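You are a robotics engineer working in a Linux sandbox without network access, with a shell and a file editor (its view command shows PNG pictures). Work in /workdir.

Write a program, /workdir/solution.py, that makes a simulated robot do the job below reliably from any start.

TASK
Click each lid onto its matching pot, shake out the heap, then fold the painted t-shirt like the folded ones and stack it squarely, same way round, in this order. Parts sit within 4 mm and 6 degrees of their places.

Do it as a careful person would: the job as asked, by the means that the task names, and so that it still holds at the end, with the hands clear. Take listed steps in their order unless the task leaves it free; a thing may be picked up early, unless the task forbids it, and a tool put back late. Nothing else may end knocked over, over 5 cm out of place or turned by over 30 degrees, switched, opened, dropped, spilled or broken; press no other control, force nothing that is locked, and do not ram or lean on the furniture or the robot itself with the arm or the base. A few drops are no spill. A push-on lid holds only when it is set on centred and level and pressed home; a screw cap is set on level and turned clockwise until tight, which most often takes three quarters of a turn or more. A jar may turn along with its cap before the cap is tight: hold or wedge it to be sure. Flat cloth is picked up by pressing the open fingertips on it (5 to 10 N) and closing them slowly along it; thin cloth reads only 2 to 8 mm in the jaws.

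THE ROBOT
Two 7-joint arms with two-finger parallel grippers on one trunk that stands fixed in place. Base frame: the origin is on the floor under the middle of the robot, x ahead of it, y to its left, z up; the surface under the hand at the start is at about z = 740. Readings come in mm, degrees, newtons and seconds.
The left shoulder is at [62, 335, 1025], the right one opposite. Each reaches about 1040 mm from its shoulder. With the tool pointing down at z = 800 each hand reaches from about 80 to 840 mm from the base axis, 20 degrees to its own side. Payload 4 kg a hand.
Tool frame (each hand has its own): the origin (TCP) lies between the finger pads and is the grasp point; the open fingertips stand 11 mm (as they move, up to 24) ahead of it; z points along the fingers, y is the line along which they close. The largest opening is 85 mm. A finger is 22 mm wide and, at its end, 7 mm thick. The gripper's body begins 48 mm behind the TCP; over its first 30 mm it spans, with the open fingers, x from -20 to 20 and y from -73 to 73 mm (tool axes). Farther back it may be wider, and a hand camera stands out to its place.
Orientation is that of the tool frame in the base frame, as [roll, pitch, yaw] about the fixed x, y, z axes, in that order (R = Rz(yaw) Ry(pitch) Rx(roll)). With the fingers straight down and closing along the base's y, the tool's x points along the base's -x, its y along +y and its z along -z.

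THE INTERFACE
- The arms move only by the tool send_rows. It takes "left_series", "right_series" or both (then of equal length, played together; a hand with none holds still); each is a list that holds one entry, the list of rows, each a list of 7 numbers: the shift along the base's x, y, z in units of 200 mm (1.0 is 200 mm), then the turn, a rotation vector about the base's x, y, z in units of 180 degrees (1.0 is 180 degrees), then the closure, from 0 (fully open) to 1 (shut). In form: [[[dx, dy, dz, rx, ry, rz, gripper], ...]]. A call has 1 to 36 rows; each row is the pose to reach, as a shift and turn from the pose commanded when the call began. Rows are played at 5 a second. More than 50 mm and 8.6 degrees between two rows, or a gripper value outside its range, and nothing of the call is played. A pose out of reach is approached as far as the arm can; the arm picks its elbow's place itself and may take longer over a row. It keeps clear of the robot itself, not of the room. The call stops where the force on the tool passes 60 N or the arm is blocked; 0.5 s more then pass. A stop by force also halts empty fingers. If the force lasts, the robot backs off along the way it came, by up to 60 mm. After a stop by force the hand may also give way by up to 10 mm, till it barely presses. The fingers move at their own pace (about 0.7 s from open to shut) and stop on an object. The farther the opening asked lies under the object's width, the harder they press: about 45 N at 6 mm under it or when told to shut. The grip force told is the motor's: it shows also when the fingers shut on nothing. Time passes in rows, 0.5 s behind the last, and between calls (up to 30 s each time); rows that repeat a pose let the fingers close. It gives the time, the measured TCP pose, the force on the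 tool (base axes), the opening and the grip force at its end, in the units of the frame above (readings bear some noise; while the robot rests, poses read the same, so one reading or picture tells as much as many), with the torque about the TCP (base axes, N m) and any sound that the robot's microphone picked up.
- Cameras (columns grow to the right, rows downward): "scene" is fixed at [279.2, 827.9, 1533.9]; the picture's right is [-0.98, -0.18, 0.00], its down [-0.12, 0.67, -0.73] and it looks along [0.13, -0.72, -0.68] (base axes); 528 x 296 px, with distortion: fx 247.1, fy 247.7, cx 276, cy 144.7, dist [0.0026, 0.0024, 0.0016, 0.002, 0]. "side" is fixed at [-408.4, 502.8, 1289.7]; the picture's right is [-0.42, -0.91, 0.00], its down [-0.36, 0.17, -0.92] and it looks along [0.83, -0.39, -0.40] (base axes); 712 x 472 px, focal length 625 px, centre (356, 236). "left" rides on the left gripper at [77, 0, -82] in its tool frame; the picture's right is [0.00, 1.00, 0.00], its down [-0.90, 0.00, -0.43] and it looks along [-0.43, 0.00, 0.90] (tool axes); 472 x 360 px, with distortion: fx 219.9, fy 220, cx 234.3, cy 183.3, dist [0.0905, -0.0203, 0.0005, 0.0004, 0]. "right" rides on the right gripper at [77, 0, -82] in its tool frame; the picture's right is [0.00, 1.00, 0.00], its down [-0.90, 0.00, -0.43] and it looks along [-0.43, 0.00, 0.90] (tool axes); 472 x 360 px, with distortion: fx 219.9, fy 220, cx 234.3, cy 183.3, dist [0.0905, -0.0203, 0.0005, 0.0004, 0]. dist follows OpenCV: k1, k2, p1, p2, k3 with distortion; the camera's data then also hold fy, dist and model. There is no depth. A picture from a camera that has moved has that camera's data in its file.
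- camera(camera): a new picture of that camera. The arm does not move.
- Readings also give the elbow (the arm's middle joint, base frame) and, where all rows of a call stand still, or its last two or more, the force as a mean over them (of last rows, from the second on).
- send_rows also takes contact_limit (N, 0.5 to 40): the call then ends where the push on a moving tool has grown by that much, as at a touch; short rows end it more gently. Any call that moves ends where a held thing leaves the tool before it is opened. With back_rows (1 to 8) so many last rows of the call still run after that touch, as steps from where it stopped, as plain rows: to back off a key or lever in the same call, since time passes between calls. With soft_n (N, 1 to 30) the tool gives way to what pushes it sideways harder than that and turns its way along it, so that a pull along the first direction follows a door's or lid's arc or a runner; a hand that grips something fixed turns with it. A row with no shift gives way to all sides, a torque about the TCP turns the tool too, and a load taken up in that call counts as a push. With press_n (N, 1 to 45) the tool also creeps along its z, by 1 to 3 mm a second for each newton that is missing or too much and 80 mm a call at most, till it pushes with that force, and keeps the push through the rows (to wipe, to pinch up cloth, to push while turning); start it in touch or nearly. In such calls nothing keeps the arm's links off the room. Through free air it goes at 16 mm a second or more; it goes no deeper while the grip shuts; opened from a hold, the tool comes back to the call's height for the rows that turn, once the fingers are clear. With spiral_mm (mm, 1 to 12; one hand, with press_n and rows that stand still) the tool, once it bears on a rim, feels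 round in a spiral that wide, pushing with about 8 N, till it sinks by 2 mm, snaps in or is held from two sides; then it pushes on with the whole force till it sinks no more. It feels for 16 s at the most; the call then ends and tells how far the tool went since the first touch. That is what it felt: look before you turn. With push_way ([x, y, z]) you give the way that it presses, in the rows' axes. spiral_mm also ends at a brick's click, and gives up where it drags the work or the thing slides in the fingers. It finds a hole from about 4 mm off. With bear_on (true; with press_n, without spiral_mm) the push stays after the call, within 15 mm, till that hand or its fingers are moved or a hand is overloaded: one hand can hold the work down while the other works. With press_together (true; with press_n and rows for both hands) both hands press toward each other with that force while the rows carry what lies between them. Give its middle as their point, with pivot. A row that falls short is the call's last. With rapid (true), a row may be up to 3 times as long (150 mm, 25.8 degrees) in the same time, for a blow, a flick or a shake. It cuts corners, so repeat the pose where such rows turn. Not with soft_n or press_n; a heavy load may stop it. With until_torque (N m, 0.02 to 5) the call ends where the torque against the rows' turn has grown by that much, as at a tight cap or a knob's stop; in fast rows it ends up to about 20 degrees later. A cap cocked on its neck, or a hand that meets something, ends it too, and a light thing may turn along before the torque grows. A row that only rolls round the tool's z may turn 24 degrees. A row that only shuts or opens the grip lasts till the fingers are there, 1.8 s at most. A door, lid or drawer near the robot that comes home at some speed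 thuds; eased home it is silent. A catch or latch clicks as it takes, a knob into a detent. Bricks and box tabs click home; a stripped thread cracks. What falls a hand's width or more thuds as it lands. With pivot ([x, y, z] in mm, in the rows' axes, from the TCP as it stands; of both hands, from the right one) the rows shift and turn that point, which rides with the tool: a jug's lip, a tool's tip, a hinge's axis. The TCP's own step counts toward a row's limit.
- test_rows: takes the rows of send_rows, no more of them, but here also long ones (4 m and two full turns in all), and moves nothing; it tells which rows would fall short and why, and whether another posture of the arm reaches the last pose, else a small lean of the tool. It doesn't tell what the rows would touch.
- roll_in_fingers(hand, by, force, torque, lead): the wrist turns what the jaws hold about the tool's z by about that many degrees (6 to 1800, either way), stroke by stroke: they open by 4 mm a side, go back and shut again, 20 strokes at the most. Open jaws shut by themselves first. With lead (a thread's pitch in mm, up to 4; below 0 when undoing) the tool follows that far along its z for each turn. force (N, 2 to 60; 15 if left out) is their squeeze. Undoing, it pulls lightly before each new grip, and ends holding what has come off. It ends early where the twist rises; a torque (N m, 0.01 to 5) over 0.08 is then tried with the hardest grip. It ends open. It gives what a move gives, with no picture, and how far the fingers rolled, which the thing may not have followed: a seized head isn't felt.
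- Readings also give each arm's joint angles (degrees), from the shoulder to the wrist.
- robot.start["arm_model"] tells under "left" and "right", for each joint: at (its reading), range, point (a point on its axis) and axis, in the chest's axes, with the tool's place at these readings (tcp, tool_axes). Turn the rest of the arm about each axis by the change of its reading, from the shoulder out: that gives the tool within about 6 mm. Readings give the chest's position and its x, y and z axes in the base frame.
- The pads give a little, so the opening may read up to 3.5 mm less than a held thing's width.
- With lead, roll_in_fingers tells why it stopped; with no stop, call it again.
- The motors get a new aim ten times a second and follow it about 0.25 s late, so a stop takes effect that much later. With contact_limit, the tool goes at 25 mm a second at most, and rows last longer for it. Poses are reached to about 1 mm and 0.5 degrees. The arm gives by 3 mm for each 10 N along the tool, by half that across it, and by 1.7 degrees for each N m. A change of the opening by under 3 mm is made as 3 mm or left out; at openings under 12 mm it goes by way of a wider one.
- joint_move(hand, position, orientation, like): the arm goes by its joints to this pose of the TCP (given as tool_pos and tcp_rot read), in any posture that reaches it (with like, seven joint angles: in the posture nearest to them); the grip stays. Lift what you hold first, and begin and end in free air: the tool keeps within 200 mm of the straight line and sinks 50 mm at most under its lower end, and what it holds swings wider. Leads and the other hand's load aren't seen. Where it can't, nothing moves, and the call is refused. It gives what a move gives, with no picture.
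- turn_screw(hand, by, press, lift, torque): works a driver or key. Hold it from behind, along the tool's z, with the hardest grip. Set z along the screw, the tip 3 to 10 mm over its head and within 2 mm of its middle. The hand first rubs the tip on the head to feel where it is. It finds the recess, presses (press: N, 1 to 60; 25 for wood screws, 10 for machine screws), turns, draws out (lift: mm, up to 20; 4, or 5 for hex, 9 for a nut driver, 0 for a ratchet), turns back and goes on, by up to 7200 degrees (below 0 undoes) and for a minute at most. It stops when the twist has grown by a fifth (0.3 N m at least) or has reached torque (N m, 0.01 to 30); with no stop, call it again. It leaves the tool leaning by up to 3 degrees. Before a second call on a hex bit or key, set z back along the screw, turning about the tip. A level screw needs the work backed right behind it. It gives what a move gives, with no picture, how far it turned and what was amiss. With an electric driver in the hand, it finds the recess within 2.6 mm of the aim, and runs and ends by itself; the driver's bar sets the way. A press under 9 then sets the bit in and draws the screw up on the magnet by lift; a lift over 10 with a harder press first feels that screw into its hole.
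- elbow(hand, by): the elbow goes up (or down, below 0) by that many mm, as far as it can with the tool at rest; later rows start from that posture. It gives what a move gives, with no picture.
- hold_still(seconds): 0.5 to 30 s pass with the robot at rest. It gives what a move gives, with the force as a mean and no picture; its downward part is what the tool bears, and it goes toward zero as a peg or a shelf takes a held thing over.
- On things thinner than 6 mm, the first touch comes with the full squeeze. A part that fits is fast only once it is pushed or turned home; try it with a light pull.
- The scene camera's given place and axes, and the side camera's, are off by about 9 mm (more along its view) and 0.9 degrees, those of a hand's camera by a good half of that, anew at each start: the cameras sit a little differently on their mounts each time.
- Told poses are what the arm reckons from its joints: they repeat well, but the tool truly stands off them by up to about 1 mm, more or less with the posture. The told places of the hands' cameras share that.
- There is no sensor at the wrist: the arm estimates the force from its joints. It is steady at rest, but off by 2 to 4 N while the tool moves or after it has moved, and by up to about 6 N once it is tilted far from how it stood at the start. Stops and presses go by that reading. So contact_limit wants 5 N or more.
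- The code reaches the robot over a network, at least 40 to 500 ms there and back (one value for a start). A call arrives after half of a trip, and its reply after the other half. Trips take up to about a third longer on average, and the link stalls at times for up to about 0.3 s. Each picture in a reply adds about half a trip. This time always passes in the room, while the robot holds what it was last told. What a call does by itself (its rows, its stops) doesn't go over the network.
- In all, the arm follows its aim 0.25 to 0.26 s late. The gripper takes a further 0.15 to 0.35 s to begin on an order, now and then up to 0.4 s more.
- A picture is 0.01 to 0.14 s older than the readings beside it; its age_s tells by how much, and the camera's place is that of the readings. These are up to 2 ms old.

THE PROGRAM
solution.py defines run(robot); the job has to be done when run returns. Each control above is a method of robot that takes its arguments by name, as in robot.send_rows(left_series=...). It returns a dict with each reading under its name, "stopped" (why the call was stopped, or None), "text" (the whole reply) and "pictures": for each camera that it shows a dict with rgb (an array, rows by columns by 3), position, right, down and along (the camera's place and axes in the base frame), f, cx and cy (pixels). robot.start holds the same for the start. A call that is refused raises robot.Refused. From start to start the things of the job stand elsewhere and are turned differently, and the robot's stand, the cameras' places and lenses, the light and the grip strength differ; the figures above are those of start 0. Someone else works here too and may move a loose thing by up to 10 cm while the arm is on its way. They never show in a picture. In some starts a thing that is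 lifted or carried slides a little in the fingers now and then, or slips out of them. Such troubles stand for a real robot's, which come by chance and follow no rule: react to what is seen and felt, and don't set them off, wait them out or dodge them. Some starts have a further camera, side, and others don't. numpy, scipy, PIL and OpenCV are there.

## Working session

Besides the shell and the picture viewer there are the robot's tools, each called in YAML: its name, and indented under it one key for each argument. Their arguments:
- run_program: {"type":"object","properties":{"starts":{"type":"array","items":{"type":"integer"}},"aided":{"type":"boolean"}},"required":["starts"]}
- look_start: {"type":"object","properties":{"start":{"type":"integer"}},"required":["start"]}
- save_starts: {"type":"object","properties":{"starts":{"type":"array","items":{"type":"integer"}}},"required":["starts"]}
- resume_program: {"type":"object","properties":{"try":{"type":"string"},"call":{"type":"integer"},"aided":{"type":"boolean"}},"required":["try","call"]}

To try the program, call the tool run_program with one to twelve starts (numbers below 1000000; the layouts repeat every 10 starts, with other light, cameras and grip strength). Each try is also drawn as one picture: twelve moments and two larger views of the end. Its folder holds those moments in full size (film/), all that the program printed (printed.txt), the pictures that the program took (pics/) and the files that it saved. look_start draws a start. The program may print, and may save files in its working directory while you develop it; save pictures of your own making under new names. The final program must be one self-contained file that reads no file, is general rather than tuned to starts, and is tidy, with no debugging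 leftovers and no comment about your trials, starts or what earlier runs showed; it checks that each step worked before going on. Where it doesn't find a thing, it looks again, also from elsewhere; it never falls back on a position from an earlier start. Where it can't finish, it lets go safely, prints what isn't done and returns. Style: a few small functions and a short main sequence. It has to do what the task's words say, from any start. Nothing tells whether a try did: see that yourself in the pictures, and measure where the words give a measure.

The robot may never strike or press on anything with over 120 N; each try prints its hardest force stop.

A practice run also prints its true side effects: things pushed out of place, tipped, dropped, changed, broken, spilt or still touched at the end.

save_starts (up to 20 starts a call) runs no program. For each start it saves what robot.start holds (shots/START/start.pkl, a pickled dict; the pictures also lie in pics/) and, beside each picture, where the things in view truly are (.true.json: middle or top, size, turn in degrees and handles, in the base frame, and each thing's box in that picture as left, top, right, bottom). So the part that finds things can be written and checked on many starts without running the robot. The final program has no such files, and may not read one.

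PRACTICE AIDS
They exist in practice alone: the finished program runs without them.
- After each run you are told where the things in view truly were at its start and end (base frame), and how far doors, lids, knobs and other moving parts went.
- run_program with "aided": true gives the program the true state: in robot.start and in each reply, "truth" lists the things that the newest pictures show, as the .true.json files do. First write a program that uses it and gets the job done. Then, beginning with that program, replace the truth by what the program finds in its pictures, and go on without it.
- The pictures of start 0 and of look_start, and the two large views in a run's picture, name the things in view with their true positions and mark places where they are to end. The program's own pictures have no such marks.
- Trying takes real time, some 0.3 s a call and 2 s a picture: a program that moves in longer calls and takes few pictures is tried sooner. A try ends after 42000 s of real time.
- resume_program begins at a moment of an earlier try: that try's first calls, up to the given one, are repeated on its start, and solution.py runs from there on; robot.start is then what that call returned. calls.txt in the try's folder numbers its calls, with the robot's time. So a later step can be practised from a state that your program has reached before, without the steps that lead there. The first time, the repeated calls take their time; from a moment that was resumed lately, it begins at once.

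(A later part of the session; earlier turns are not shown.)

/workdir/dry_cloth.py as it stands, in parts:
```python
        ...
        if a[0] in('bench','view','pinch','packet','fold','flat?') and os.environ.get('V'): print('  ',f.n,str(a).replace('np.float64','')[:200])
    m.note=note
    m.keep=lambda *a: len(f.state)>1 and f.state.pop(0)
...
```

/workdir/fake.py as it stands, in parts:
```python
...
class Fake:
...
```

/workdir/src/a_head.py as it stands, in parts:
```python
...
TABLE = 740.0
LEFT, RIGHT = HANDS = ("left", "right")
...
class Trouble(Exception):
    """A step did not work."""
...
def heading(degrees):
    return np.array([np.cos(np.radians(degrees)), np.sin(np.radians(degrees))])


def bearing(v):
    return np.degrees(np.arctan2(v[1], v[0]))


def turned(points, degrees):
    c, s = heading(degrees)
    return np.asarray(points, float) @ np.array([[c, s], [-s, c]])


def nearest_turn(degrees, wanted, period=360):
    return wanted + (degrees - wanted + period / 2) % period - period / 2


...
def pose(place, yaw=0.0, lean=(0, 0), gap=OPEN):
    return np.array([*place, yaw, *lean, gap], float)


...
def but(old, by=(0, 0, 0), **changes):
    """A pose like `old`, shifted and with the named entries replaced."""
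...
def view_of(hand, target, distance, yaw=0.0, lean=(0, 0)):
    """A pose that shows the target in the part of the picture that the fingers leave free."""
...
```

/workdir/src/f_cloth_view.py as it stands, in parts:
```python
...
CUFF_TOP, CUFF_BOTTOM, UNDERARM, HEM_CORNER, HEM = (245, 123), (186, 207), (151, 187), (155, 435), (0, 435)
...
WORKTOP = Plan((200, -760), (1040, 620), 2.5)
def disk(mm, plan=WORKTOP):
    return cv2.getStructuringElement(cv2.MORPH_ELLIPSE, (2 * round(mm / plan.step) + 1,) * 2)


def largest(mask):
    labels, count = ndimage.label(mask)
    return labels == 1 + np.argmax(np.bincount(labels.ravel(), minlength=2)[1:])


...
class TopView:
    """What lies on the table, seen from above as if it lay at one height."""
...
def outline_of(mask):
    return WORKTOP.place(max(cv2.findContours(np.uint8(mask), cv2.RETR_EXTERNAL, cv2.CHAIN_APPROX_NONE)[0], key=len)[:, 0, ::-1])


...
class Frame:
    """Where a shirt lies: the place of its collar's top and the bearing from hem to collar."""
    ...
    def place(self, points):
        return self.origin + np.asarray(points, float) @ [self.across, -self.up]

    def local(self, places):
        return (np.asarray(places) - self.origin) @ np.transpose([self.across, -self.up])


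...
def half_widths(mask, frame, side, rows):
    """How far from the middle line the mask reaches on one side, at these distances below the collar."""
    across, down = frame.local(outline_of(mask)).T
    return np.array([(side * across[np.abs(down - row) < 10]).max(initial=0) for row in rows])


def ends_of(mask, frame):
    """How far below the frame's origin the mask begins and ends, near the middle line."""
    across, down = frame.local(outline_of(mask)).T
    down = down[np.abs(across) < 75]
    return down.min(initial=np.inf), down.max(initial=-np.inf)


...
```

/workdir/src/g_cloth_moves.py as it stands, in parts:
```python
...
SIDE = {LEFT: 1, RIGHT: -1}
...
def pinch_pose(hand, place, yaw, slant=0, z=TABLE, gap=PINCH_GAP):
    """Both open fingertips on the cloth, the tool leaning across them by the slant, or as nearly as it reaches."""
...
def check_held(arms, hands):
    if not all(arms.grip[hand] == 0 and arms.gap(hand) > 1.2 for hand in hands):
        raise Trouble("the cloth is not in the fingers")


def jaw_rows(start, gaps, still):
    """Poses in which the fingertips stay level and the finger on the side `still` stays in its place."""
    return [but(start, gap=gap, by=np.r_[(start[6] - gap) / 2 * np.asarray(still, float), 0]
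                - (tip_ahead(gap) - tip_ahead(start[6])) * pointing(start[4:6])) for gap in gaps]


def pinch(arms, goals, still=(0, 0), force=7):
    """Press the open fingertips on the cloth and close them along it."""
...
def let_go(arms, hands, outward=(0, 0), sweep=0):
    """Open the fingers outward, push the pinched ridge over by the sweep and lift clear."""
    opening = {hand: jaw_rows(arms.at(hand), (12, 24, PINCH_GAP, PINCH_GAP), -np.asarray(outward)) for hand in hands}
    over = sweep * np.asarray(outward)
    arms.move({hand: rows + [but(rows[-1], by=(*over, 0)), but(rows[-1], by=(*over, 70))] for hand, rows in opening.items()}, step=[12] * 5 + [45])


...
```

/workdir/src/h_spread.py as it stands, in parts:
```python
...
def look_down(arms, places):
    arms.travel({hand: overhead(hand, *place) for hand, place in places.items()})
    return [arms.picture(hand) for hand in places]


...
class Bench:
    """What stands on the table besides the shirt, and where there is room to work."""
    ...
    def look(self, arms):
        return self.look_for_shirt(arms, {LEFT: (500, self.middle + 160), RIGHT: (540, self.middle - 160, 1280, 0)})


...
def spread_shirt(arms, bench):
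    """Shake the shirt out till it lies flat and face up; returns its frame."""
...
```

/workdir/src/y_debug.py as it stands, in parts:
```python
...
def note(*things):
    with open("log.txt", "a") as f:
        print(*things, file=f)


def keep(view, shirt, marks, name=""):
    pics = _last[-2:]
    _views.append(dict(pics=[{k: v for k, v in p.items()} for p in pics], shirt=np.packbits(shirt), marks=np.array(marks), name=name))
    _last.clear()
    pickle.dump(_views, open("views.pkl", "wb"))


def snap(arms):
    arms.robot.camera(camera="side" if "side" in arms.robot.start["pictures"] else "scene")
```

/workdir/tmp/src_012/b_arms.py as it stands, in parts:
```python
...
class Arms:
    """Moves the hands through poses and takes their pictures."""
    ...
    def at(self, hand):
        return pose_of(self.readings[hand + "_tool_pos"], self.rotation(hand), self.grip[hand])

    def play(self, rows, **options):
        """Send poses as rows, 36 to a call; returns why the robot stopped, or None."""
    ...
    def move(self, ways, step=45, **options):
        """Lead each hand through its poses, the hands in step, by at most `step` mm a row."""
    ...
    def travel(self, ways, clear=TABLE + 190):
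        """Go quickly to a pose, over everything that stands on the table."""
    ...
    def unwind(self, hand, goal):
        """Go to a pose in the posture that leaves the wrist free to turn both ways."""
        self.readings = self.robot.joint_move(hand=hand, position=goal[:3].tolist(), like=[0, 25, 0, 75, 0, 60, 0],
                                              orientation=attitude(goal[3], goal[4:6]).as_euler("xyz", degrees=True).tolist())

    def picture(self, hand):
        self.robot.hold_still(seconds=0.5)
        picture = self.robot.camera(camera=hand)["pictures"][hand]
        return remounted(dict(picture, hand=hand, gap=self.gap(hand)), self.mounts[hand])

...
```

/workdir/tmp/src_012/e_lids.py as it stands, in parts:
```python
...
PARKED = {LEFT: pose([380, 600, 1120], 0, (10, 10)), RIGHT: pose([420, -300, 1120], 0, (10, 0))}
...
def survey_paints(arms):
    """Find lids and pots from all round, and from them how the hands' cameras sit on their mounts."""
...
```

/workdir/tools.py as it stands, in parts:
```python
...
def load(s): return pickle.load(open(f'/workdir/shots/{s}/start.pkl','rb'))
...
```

View /workdir/tmp/a.png

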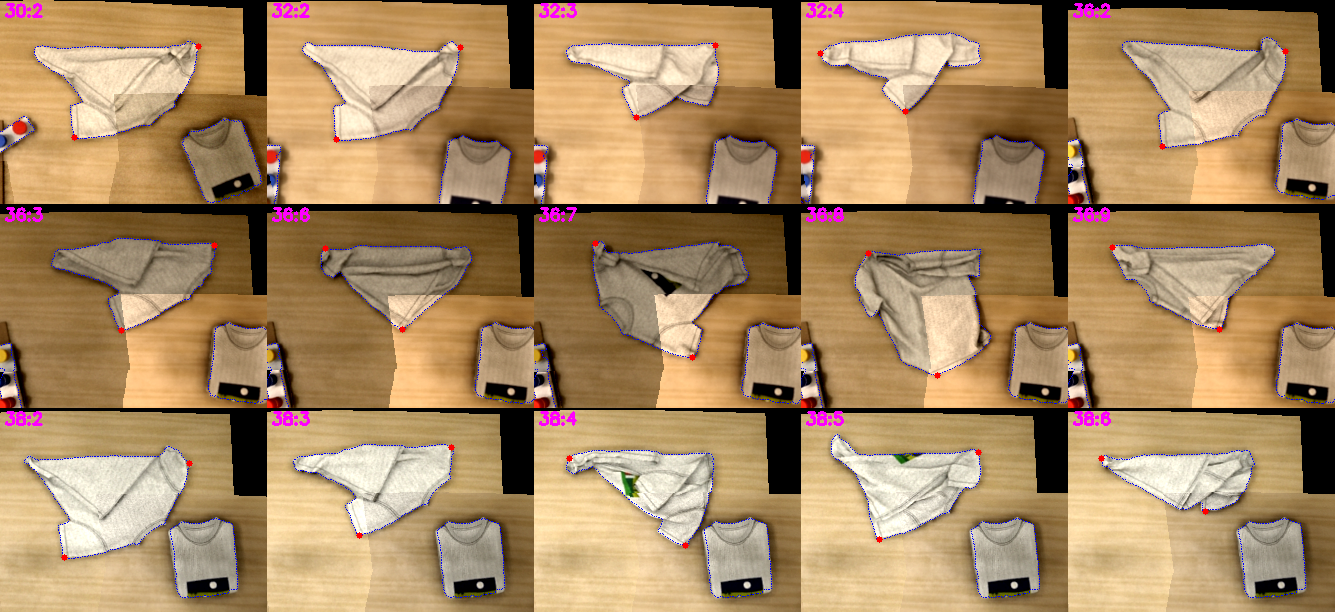

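```bash
cd /workdir; cat > src/i_fold.py <<'E'
# ---------------------------------------------------------------- folding and stacking

FOLD_ROWS = np.arange(55, 411, 20)


class Packet:
    """A folded shirt: its frame, its size and the height of its top."""

    def __init__(self, arms, place, name="pile"):
        arms.travel({LEFT: PARKED[LEFT]})
        pictures = [look_down(arms, {RIGHT: (min(place[0] + 85, 700), y, 1230, 0)})[0] for y in (max(place[1] - 90, -400), place[1] + 160)]
        around = np.linalg.norm(WORKTOP.xy - place, axis=2) < 175
        prints = [TopView([picture], TABLE + 40).printed & around for picture in pictures]
        keep(None, around, [place], name)
        if min(map(area, prints)) < 300:
            raise Trouble("the pile is not to be seen")
        eyes = np.array([picture["position"] for picture in pictures])
        spots = np.array([WORKTOP.xy[largest(mask)].mean(0) for mask in prints])
        slopes = (eyes[:, :2] - spots) / (eyes[:, 2:] - TABLE - 40)
        self.top = TABLE + 40 + (spots[1] - spots[0])[1] / (slopes[0] - slopes[1])[1]
        views = [TopView([picture], self.top) for picture in pictures]
        self.mask = largest(cv2.morphologyEx(np.uint8(views[0].things & views[1].things & around), cv2.MORPH_OPEN, disk(8)))
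        middle, _, angle = cv2.minAreaRect(np.float32(outline_of(self.mask)))
        up = nearest_turn(angle, bearing(middle - WORKTOP.xy[views[0].printed & self.mask].mean(0)), 90)
        across, down = Frame(middle, up).local(outline_of(self.mask)).T
        self.width, self.length = np.ptp(across), np.ptp(down)
        note("packet", name, arms.readings["t"], np.round(middle), round(up, 1), round(self.width), round(self.length), round(self.top, 1))
        if name == "pile":
            self.width, self.length, self.top = 186, 226, 782
        self.frame = Frame(middle + self.length / 2 * heading(up), up)


def tuck(arms, grips, inward, flap):
    """Lift the cloth along a line and lay it back with the flap beyond that line underneath."""
    gap = grips[LEFT][6]
    pinch(arms, grips, inward)
    height, held = flap - gap / 2 + 8, {hand: arms.at(hand) for hand in HANDS}
    arms.move({hand: [but(p, by=(*(15 * inward), 25)), but(p, by=(*(1.15 * height * inward), height))] for hand, p in held.items()}, step=30)
    snap(arms)
    check_held(arms, HANDS)
    over = 4 + 6 * (VARIANT >> 2 & 1)
    arms.move({hand: [arms.at(hand), but(p, by=(*(22 * inward), 22)), but(p, by=(*(-over * inward), 9))] for hand, p in held.items()}, step=[20, 20, 10])
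    snap(arms)
    let_go(arms, HANDS, -inward)


def tuck_side(arms, frame, side, half):
    far, near = frame.place([(side * (half + 3), 52), (side * (half + 3), 414)])
    inward = -side * frame.across
    near_hand = LEFT if (near + 80 * inward)[1] > 0 else RIGHT
    grips = {hand: pinch_pose(hand, near, frame.bearing, 20) if hand == near_hand else pinch_pose(hand, far, frame.bearing) for hand in HANDS}
    tuck(arms, grips, inward, CUFF_TOP[0] - half)


def along_fold(arms, bench, frame, folded, half):
    """Measure the folded sides; returns the frame in which they lie at this distance from the middle line."""
    view, shirt = bench.look(arms)
    offsets = np.array([side * (half_widths(shirt, frame, side, FOLD_ROWS) - half) for side in folded])
    slope, shift = np.polyfit(FOLD_ROWS, offsets.mean(0), 1)
    top, bottom = ends_of(shirt, frame)
    ink = frame.local(WORKTOP.xy[view.printed & shirt])
    note("fold", arms.readings["t"], offsets.round().astype(int).tolist(), round(top), round(bottom), "print", np.percentile(ink, [1, 99], axis=0).round().tolist())
    keep(view, shirt, frame.place([(0, 0), (half, 52), (-half, 52), (half, 414), (-half, 414)]), f"fold{len(folded)}")
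    if np.abs(offsets).max() > 45:
        raise Trouble("a side of the shirt is not folded straight")
    return Frame(frame.place((shift, top)), frame.bearing + np.degrees(np.arctan(-slope)))


def cross_grips(frame, half, down, gap):
    """Pinches at both sides of the strip that close along its length."""
    return {hand: pinch_pose(hand, frame.place((SIDE[hand] * half, down)), frame.bearing + 90 * SIDE[hand], -24 * (hand == LEFT), gap=gap) for hand in HANDS}


def carried(held, frame, to, shift, rise):
    """The hands' poses if they stood to another frame as they stand to this one, but for a shift in it."""
    turn = to.bearing - frame.bearing
    return {hand: pose([*to.place(frame.local(p[:2]) + shift), p[2] + rise], p[3] + turn, turned(p[4:6], turn), 0) for hand, p in held.items()}


def follow(arms, stages, step):
    arms.move({hand: [stage[hand] for stage in stages] for hand in HANDS}, step=step)


def stack_hanging(arms, frame, pile, gap):
    line = pile.length + 10
    pinch(arms, cross_grips(frame, pile.width / 2 - 15, line, gap), frame.up, 9)
    held = {hand: but(arms.at(hand), by=(*(3 * SIDE[hand] * frame.across), 0)) for hand in HANDS}
    rise, hangs = pile.top - TABLE + 12, line - gap / 2 - 10
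    follow(arms, [carried(held, frame, frame, (0, 0), hangs + rise + 45)], 30)
    note("lifted", [arms.gap(h) for h in HANDS]); snap(arms)
    follow(arms, [carried(held, frame, pile.frame, (0, -1.15 * hangs), hangs + rise + 30)] * 4, 35)
    check_held(arms, HANDS)
    follow(arms, [carried(held, frame, pile.frame, (0, -1.15 * k * hangs), k * hangs + rise) for k in (0.95, 0.15, 0)], [15, 22, 12])
    snap(arms)
    let_go(arms, HANDS, -pile.frame.up, gap / 2 - 18)


def roll_half(arms, bench, frame, pile, line):
    tuck(arms, cross_grips(frame, pile.width / 2 - 18, 440 - 85, 44), frame.up, 85)
    view, shirt = bench.look(arms)
    top, bottom = ends_of(shirt, frame)
    note("hem tucked", round(top), round(bottom)); keep(view, shirt, [frame.origin], "hemtuck")
    frame = Frame(frame.place((0, top)), frame.bearing)
    pinch(arms, cross_grips(frame, pile.width / 2 - 15, line, 50), -frame.up, 9)
    held = {hand: arms.at(hand) for hand in HANDS}
    reach = bottom - top - line - 25
    follow(arms, [carried(held, frame, frame, (0, along), up) for along, up in ((15, 25), (0.6 * reach, 65), (reach + 20, 85))], 15)
    snap(arms)
    span = 2 * (bottom - top - line) - 50
    follow(arms, [carried(held, frame, frame, (0, along), up) for along, up in ((span - 25, 50), (span + 5, 18))], 15)
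    snap(arms)
    let_go(arms, HANDS, -frame.up, 5)
    return Packet(arms, frame.place((0, span + 50 + line / 2)), "halved")


def stack_by_collar(arms, packet, pile):
    frame = packet.frame
    pinch(arms, cross_grips(frame, pile.width / 2 - 22, 68, 85), -frame.up, 10)
    held = {hand: arms.at(hand) for hand in HANDS}
    rise, hangs = pile.top - TABLE + 3, pile.length - 110
    follow(arms, [carried(held, frame, frame, (0, 20), hangs + rise + 55)], 20)
    note("lifted", [arms.gap(h) for h in HANDS]); snap(arms)
    follow(arms, [carried(held, frame, pile.frame, (0, 1.1 * hangs), hangs + rise + 40)] * 4, 30)
    follow(arms, [carried(held, frame, pile.frame, (0, 1.1 * k * hangs), k * hangs + rise + 5) for k in (0.95, 0.15, 0)], [15, 18, 10])
    snap(arms)
    arms.play({hand: jaw_rows(but(arms.at(hand), gap=0), [0, 0, 0, *np.linspace(14, 85, 9)], -pile.frame.up) for hand in HANDS}, press_n=5, push_way=[0, 0, -1])
    snap(arms)
    arms.move({hand: but(arms.at(hand), by=(0, 0, 70)) for hand in HANDS})


def stack_dragging(arms, packet, pile):
    frame = packet.frame
    corner = pile.frame.place([(95, 0), (-95, 0)])[:, 0].max()
    y = max(pile.frame.origin[1], -210)
    turn = np.clip(0.2 * (y - pile.frame.origin[1]), 0, 20) + min(pile.frame.bearing, 10)
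    stage = Frame(np.array([corner + 25, y]) + packet.length * heading(turn), turn)
    press = pinch_pose(RIGHT, frame.place((0, 95)), frame.bearing, z=TABLE + 12, gap=85)
    arms.travel({RIGHT: but(press, by=(0, 0, 50))})
    arms.move({RIGHT: but(press, by=(0, 0, 8))}, step=20)
    start, end = arms.at(RIGHT), carried({RIGHT: arms.at(RIGHT)}, frame, stage, (0, 0), 0)[RIGHT]
    end[6] = 85
    bend = but(start, x=end[0], y=0.7 * start[1] + 0.3 * end[1])
    arms.play({RIGHT: [start] * 4 + [*np.linspace(start, bend, 19)] + [*np.linspace(bend, end, 12)] + [end]}, press_n=8, push_way=[0, 0, -1])
    note("slid", (arms.at(RIGHT) - end).round(1), stage.place((0, packet.length / 2)).round(), round(turn), arms.readings["right_force"]); snap(arms)
    arms.move({RIGHT: but(arms.at(RIGHT), by=(0, 0, 70))})
    packet = Packet(arms, stage.place((0, packet.length / 2)), "slid")
    frame = packet.frame
    pinch(arms, cross_grips(frame, pile.width / 2 - 22, min(pile.length + 6, packet.length - 22), 36), (0, 0), 9)
    held = {hand: arms.at(hand) for hand in HANDS}
    rise = pile.top - TABLE
    follow(arms, [carried(held, frame, frame, (0, 0), 30), carried(held, frame, frame, (0, 20), rise + 45), carried(held, frame, pile.frame, (0, -190), rise + 45)], 15)
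    snap(arms)
    follow(arms, [carried(held, frame, pile.frame, (0, -60), rise + 40), carried(held, frame, pile.frame, (0, -18), rise + 14)], 15)
    snap(arms)
    let_go(arms, HANDS, -pile.frame.up)


def fold_and_stack(arms, bench, frame):
    pile = Packet(arms, bench.pile_place)
    half = pile.width / 2
    for folded in ([-1], [-1, 1]):
        tuck_side(arms, frame, folded[-1], half)
        frame = along_fold(arms, bench, frame, folded, half)
    if VARIANT & 3 < 2:
        stack_hanging(arms, frame, pile, (56, 85)[VARIANT & 1])
    elif VARIANT & 3 == 2:
        stack_dragging(arms, roll_half(arms, bench, frame, pile, pile.length + 32), pile)
    else:
        stack_by_collar(arms, roll_half(arms, bench, frame, pile, pile.length + 2), pile)
    Packet(arms, bench.pile_place, "final")


E
cat > m_x.py <<'E'
def run(robot):
    global VARIANT
    VARIANT = CHOICE.get(round(robot.start["left_tool_pos"][0] + robot.start["pictures"]["scene"]["position"][0], 1), 0)
    note("variant", VARIANT)
    arms = Arms(robot)
    arms.unwind(LEFT, view_of(LEFT, np.array([470, 450, TABLE]), 450))
    arms.unwind(RIGHT, PARKED[RIGHT])
    lids, pots = survey_paints(arms)
    paints = [*lids.values(), *pots.values()]
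    try:
        bench = Bench(arms, paints)
        pickle.dump((arms.mounts, vars(bench)), open("cal.pkl", "wb"))
        fold_and_stack(arms, bench, spread_shirt(arms, bench))
    except Trouble as trouble:
        print(trouble)
E
ls shots; cat mk.sh fake.py | head -70
```

```text
0
1
10
11
12
13
14
15
16
17
18
19
2
3
4
5
6
7
8
9
#!/bin/sh
# usage: mk.sh mainfile
cd /workdir; cat src/[a-y]_*.py $1 > solution.py; python -c "import ast;ast.parse(open('solution.py').read())"; wc -l solution.py
"""Kinematic stand-in for the robot: checks row limits and reach, counts time."""
import numpy as np, pickle, json, copy
from scipy.spatial.transform import Rotation as Rot
from kin import Kin
class Refused(Exception): pass
class Fake:
    Refused=Refused
    def __init__(s,n,truth=None):
        s.start=pickle.load(open(f'/workdir/shots/{n}/start.pkl','rb')); s.start['truth']=json.load(open(f'/workdir/shots/{n}/pics/000_scene.true.json'))['things']
        s.r=dict(s.start); s.K={h:Kin(s.start,h) for h in ('left','right')}; s.n=0
    def send_rows(s,left_series=None,right_series=None,rapid=False,**kw):
        s.n+=1; r=dict(s.r); k=3 if rapid else 1; track={}
        for h,se in (('left',left_series),('right',right_series)):
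            if not se: continue
            p0=np.array(r[h+'_tool_pos']); r0=Rot.from_euler('xyz',r[h+'_tcp_rot'],degrees=True); pp,pr=p0,r0; worst=(0,0,None); 
            for row in se[0]:
                p=p0+200*np.array(row[:3]); R=Rot.from_rotvec(np.pi*np.array(row[3:6]))*r0
                if np.linalg.norm(p-pp)>50*k or np.degrees((R*pr.inv()).magnitude())>8.6*k: print('!! ROW TOO LONG',s.n,h,np.linalg.norm(p-pp),np.degrees((R*pr.inv()).magnitude()))
                q,e,a,P=s.K[h].ik(p,R); pp,pr=p,R; track.setdefault(h,[]).append(s.chain(h,q))
                if e>max(worst[0],1.5): worst=(int(e),int(a),p.round().tolist(),q.round().tolist())
                if P[3:,2].min()<850: print('!! low link',s.n,h,P[3:,2].round())
            if worst[0]: print('!! REACH',s.n,h,worst)
            r[h+'_tool_pos']=p.tolist(); r[h+'_tcp_rot']=R.as_euler('xyz',degrees=True).tolist(); r[h+'_finger_gap']=max(4,85*(1-row[6])); n=len(se[0]); r[h+'_joint angles']=q.round(1).tolist()
        r['t']=r['t']+n*0.2+0.7; s.r=r
        for h in s.K:
            track.setdefault(h,[s.chain(h,s.K[h].q)]*n); r[h+'_elbow']=track[h][-1][9].round().tolist()
        d=min(np.linalg.norm(a[:,None]-b,axis=2).min() for a,b in zip(track['left'],track['right']))
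        if d<135: print('!! arms near',s.n,round(d))
        e=np.array(track['right'])[:,9]
        if e[:,0].min()<0 or e[:,1].min()<-470: print('!! right elbow',s.n,e.min(0).round())
        return r
    def chain(s,h,q):
        x,R,P,W=s.K[h].fk(q); sh=np.array([62,335 if h=='left' else -335,1025.]); w=x-310*R[:,2]; el=P[3]+W[3]*((sh-P[3])@W[3])
        return np.vstack([np.linspace(sh,el,10),np.linspace(el,w,8),np.linspace(w,x-90*R[:,2],7),[x+R@[60,0,-90]]])
    def joint_move(s,hand,position,orientation,like):
        q,e,a,P=s.K[hand].ik(np.array(position),Rot.from_euler('xyz',orientation,degrees=True),np.array(like,float))
        if e>1.5: print('!! joint_move',e)
        s.r=dict(s.r,**{hand+'_tool_pos':position,hand+'_tcp_rot':orientation,hand+'_joint angles':q.round(1).tolist()}); return s.r
    def camera(s,camera): s.r=dict(s.r,t=s.r['t']+0.3); return {'pictures':s.r['pictures'],'text':'taken','truth':s.start['truth']}
    def elbow(s,hand,by):
        p=np.array(s.r[hand+'_tool_pos']); R=Rot.from_euler('xyz',s.r[hand+'_tcp_rot'],degrees=True); K=s.K[hand]; sh=s.chain(hand,K.q)[0]; w=s.chain(hand,K.q)[17]
        q=K.ik(p,R,np.array([-np.degrees(np.arctan2(*(w-sh)[1::-1]))*np.sign(-K.ax[0][2]),35,0,70,0,60,K.q[6]]))[0]
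        s.r=dict(s.r,**{hand+'_elbow':s.chain(hand,q)[9].round().tolist()}); return s.r
    def hold_still(s,seconds): s.r=dict(s.r,t=s.r['t']+seconds); return s.r
```

save_starts:
  starts: [40,41,42,43,44,45,46,47,48,49,50,51]

```text
shots/40: start.pkl, pics/000_scene.true.json, pics/000_right.true.json, pics/000_left.true.json, pics/000_side.true.json
shots/41: start.pkl, pics/000_scene.true.json, pics/000_right.true.json, pics/000_left.true.json, pics/000_side.true.json
shots/42: start.pkl, pics/000_scene.true.json, pics/000_right.true.json, pics/000_left.true.json, pics/000_side.true.json
shots/43: start.pkl, pics/000_scene.true.json, pics/000_right.true.json, pics/000_left.true.json, pics/000_side.true.json
shots/44: start.pkl, pics/000_scene.true.json, pics/000_right.true.json, pics/000_left.true.json, pics/000_side.true.json
shots/45: start.pkl, pics/000_scene.true.json, pics/000_right.true.json, pics/000_left.true.json, pics/000_side.true.json
shots/46: start.pkl, pics/000_scene.true.json, pics/000_right.true.json, pics/000_left.true.json, pics/000_side.true.json
shots/47: start.pkl, pics/000_scene.true.json, pics/000_right.true.json, pics/000_left.true.json, pics/000_side.true.json
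shots/48: start.pkl, pics/000_scene.true.json, pics/000_right.true.json, pics/000_left.true.json, pics/000_side.true.json
shots/49: start.pkl, pics/000_scene.true.json, pics/000_right.true.json, pics/000_left.true.json, pics/000_side.true.json
shots/50: start.pkl, pics/000_scene.true.json, pics/000_right.true.json, pics/000_left.true.json, pics/000_side.true.json
shots/51: start.pkl, pics/000_scene.true.json, pics/000_right.true.json, pics/000_left.true.json, pics/000_side.true.json
```

```bash
cd /workdir; python3 - <<'E'
import pickle
var={40:0,41:1,42:2,43:3,44:6,45:7,46:4,47:5,48:2,49:3,50:6,51:7}
C={}
for s,v in var.items():
    st=pickle.load(open(f'shots/{s}/start.pkl','rb')); C[round(st['left_tool_pos'][0]+float(st['pictures']['scene']['position'][0]),1)]=v
    print(s,list(st['pictures']))
assert len(C)==12
open('src/y_choice.py','w').write(f'CHOICE = {C}\n\n\n')
E
./mk.sh m_x.py
cat > dry_fold.py <<'E'
import sys, importlib.util, numpy as np, types
from fake import Fake
sp=importlib.util.spec_from_file_location('s','solution.py'); m=importlib.util.module_from_spec(sp); sp.loader.exec_module(m)
m.note=lambda *a:None; m.keep=m.note; m.snap=m.note
m.Arms.gap=lambda s,h:max(3,s.grip[h]) if hasattr(s,'mounts') else 85
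for n in sys.argv[1:]:
    f=Fake(int(n)); P=[t for t in f.start['truth'] if t['name']=='folded t-shirt']; P=P[0] if P else dict(centre=[449,-346,771],yaw=-72)
    m.VARIANT=m.CHOICE[round(f.start["left_tool_pos"][0] + f.start["pictures"]["scene"]["position"][0], 1)]
    print('==',n,m.VARIANT,np.round(P['centre']),P['yaw'])
    mid=max(P['centre'][1]+330,0)
    class Packet:
        def __init__(s,arms,place,name='pile'):
            arms.travel({m.LEFT:m.PARKED[m.LEFT]}); m.look_down(arms,{m.RIGHT:(min(place[0]+85,700),place[1]+160,1230,0)})
            up=m.nearest_turn(P['yaw']+90,0,180) if name=='pile' else 0 if name=='halved' else 15; s.width,s.length,s.top=186,226 if name=='pile' else 250,782; s.frame=m.Frame(place+s.length/2*m.heading(up),up); print('  ',name,f.n,np.round(place))
    m.Packet=Packet
    def look(arms): m.look_down(arms,{m.LEFT:(500,mid+160),m.RIGHT:(540,mid-160,1280,0)}); return None,None
    bench=types.SimpleNamespace(pile_place=np.array(P['centre'][:2]),look=look,middle=mid)
    m.along_fold=lambda a,b,fr,*x:(look(a),fr)[1]; m.ends_of=lambda *a:(0,355)
    arms=m.Arms(f); arms.unwind(m.LEFT,m.PARKED[m.LEFT]); arms.unwind(m.RIGHT,m.PARKED[m.RIGHT])
    try: m.fold_and_stack(arms,bench,m.Frame((780,mid),0))
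    except m.Trouble as t: print('TROUBLE',f.n,t)
    print('t',f.r['t'])
E
python3 dry_fold.py 40 41 42 43 44 45 46 47 48 49 50 51 2>&1 | cut -c1-150
```

```text
40 ['scene', 'right', 'left', 'side']
41 ['scene', 'right', 'left', 'side']
42 ['scene', 'right', 'left', 'side']
43 ['scene', 'right', 'left', 'side']
44 ['scene', 'right', 'left', 'side']
45 ['scene', 'right', 'left', 'side']
46 ['scene', 'right', 'left', 'side']
47 ['scene', 'right', 'left', 'side']
48 ['scene', 'right', 'left', 'side']
49 ['scene', 'right', 'left', 'side']
50 ['scene', 'right', 'left', 'side']
51 ['scene', 'right', 'left', 'side']
1242 solution.py
== 40 0 [ 467. -260.  771.] -69.0
   pile 2 [ 467. -260.]
   final 25 [ 467. -260.]
t 63.10000000000001
== 41 1 [ 449. -346.  771.] -72.0
   pile 2 [ 449. -346.]
   final 25 [ 449. -346.]
t 64.50000000000001
== 42 2 [ 418. -217.  771.] -99.0
   pile 2 [ 418. -217.]
!! arms near 13 121
!! arms near 14 121
   halved 31 [457. 113.]
!! REACH 34 right (6, 1, [724.0, 13.0, 770.0], [28.0, 84.0, 53.0, 2.0, -53.0, 93.0, -27.0])
   slid 37 [ 694. -219.]
   final 45 [ 418. -217.]
t 110.70000000000007
== 43 3 [ 464. -335.  771.] -96.0
   pile 2 [ 464. -335.]
   halved 31 [412.   0.]
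   final 41 [ 464. -335.]
t 101.50000000000003
== 44 6 [ 421. -374.  771.] -100.0
   pile 2 [ 421. -374.]
   halved 31 [457.   0.]
   slid 37 [ 697. -188.]
   final 45 [ 421. -374.]
t 113.30000000000005
== 45 7 [ 476. -361.  771.] -96.0
   pile 2 [ 476. -361.]
   halved 31 [412.   0.]
   final 41 [ 476. -361.]
t 102.30000000000003
== 46 4 [ 449 -346  771] -72
   pile 2 [ 449 -346]
   final 25 [ 449 -346]
t 64.10000000000002
== 47 5 [ 382. -369.  771.] -62.0
   pile 2 [ 382. -369.]
!! arms near 24 134
   final 25 [ 382. -369.]
t 65.30000000000001
== 48 2 [ 495. -204.  771.] -84.0
   pile 2 [ 495. -204.]
TROUBLE 9 the shirt is out of reach
t 21.299999999999997
== 49 3 [ 390. -312.  771.] -97.0
   pile 2 [ 390. -312.]
   halved 31 [412.  18.]
!! right elbow 36 [ -17. -374. 1425.]
!! right elbow 37 [  -5. -368. 1401.]
   final 41 [ 390. -312.]
t 101.10000000000005
== 50 6 [ 467. -260.  771.] -69.0
   pile 2 [ 467. -260.]
   halved 31 [457.  70.]
!! REACH 34 right (28, 5, [783.0, -4.0, 770.0], [26.0, 86.0, 138.0, 2.0, -138.0, 90.0, -25.0])
   slid 37 [ 754. -184.]
!! arms near 41 70
!! arms near 42 19
!! arms near 43 20
!! arms near 44 28
   final 45 [ 467. -260.]
t 111.30000000000008
== 51 7 [ 449. -346.  771.] -72.0
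   pile 2 [ 449. -346.]
   halved 31 [412.   0.]
   final 41 [ 449. -346.]
t 102.30000000000005
```

```bash
cd /workdir; python3 - <<'E'
import pickle
var={42:2,44:6,47:2,49:6,40:0,46:4,41:1,48:5,43:3,45:7,50:3,51:7}
C={}
for s,v in var.items():
    st=pickle.load(open(f'shots/{s}/start.pkl','rb')); C[round(st['left_tool_pos'][0]+float(st['pictures']['scene']['position'][0]),1)]=v
open('src/y_choice.py','w').write(f'CHOICE = {C}\n\n\n')
s=open('src/i_fold.py').read()
s=s.replace("frame.bearing, z=TABLE + 12, gap=85)","frame.bearing, 18, z=TABLE + 12, gap=85)").replace("bend = but(start, x=end[0], y=0.7 * start[1] + 0.3 * end[1])","bend = but(start, x=end[0] - 30, y=0.7 * start[1] + 0.3 * end[1])")
open('src/i_fold.py','w').write(s)
E
./mk.sh m_x.py; sed -i 's/mid=max(P\[.centre.\]\[1\]+330,0)/mid=np.clip(P["centre"][1]+310,0,80)/' dry_fold.py; python3 dry_fold.py 42 44 47 49 48 50 2>&1 | cut -c1-150; grep -h bench runs/012*/log.txt; sed -i 's/^    m.note=note/    m.note=note; m.CHOICE={}/' dry_cloth.py; K=1 python3 dry_cloth.py 41 43
```

```text
1242 solution.py
== 42 2 [ 418. -217.  771.] -99.0
   pile 2 [ 418. -217.]
   halved 31 [457.  80.]
   slid 37 [ 694. -219.]
   final 45 [ 418. -217.]
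t 110.90000000000006
== 44 6 [ 421. -374.  771.] -100.0
   pile 2 [ 421. -374.]
   halved 31 [457.   0.]
   slid 37 [ 697. -188.]
   final 45 [ 421. -374.]
t 113.30000000000005
== 47 2 [ 382. -369.  771.] -62.0
   pile 2 [ 382. -369.]
   halved 31 [457.   0.]
   slid 37 [ 660. -148.]
!! arms near 43 134
!! arms near 44 132
   final 45 [ 382. -369.]
t 111.70000000000006
== 49 6 [ 390. -312.  771.] -97.0
   pile 2 [ 390. -312.]
   halved 31 [457.   0.]
   slid 37 [ 661. -182.]
   final 45 [ 390. -312.]
t 112.50000000000006
== 48 5 [ 495. -204.  771.] -84.0
   pile 2 [ 495. -204.]
   final 25 [ 495. -204.]
t 64.50000000000001
== 50 3 [ 467. -260.  771.] -69.0
   pile 2 [ 467. -260.]
   halved 31 [412.  50.]
   final 41 [ 467. -260.]
t 101.10000000000005
bench 47.5 -577.5 [ 465.05874439 -260.45022422]
bench 20 -622.5 [ 449.45531992 -345.70418706]
bench 77.5 -577.5 [ 419.27360667 -215.8728257 ]
bench 18.534779748712367 -622.5 [ 462.30619805 -333.22190098]
bench 2.5631312527023624 -625.0 [ 419.22139171 -370.94901228]
bench 16.36997610565348 -625.0 [ 474.10019717 -359.62000358]
bench 20 -625.0 [ 465.24964526 -314.72862717]
bench 2.1180690788814047 -667.5 [ 384.05348879 -366.46804913]
bench 90.0 -492.5 [ 491.55513207 -206.15892572]
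bench 20 -667.5 [ 389.36423371 -310.69215059]
== start 41
the shirt is not to be seen
t 7.6000000000000005 cpu 0.5193362236022949
== start 43
!! right elbow 7 [ 385. -490. 1179.]
!! right elbow 8 [ 423. -493. 1156.]
!! right elbow 9 [ 425. -493. 1156.]
!! right elbow 10 [ 425. -493. 1157.]
!! right elbow 11 [ 239. -491. 1185.]
t 166.8 cpu 3.359590768814087
```

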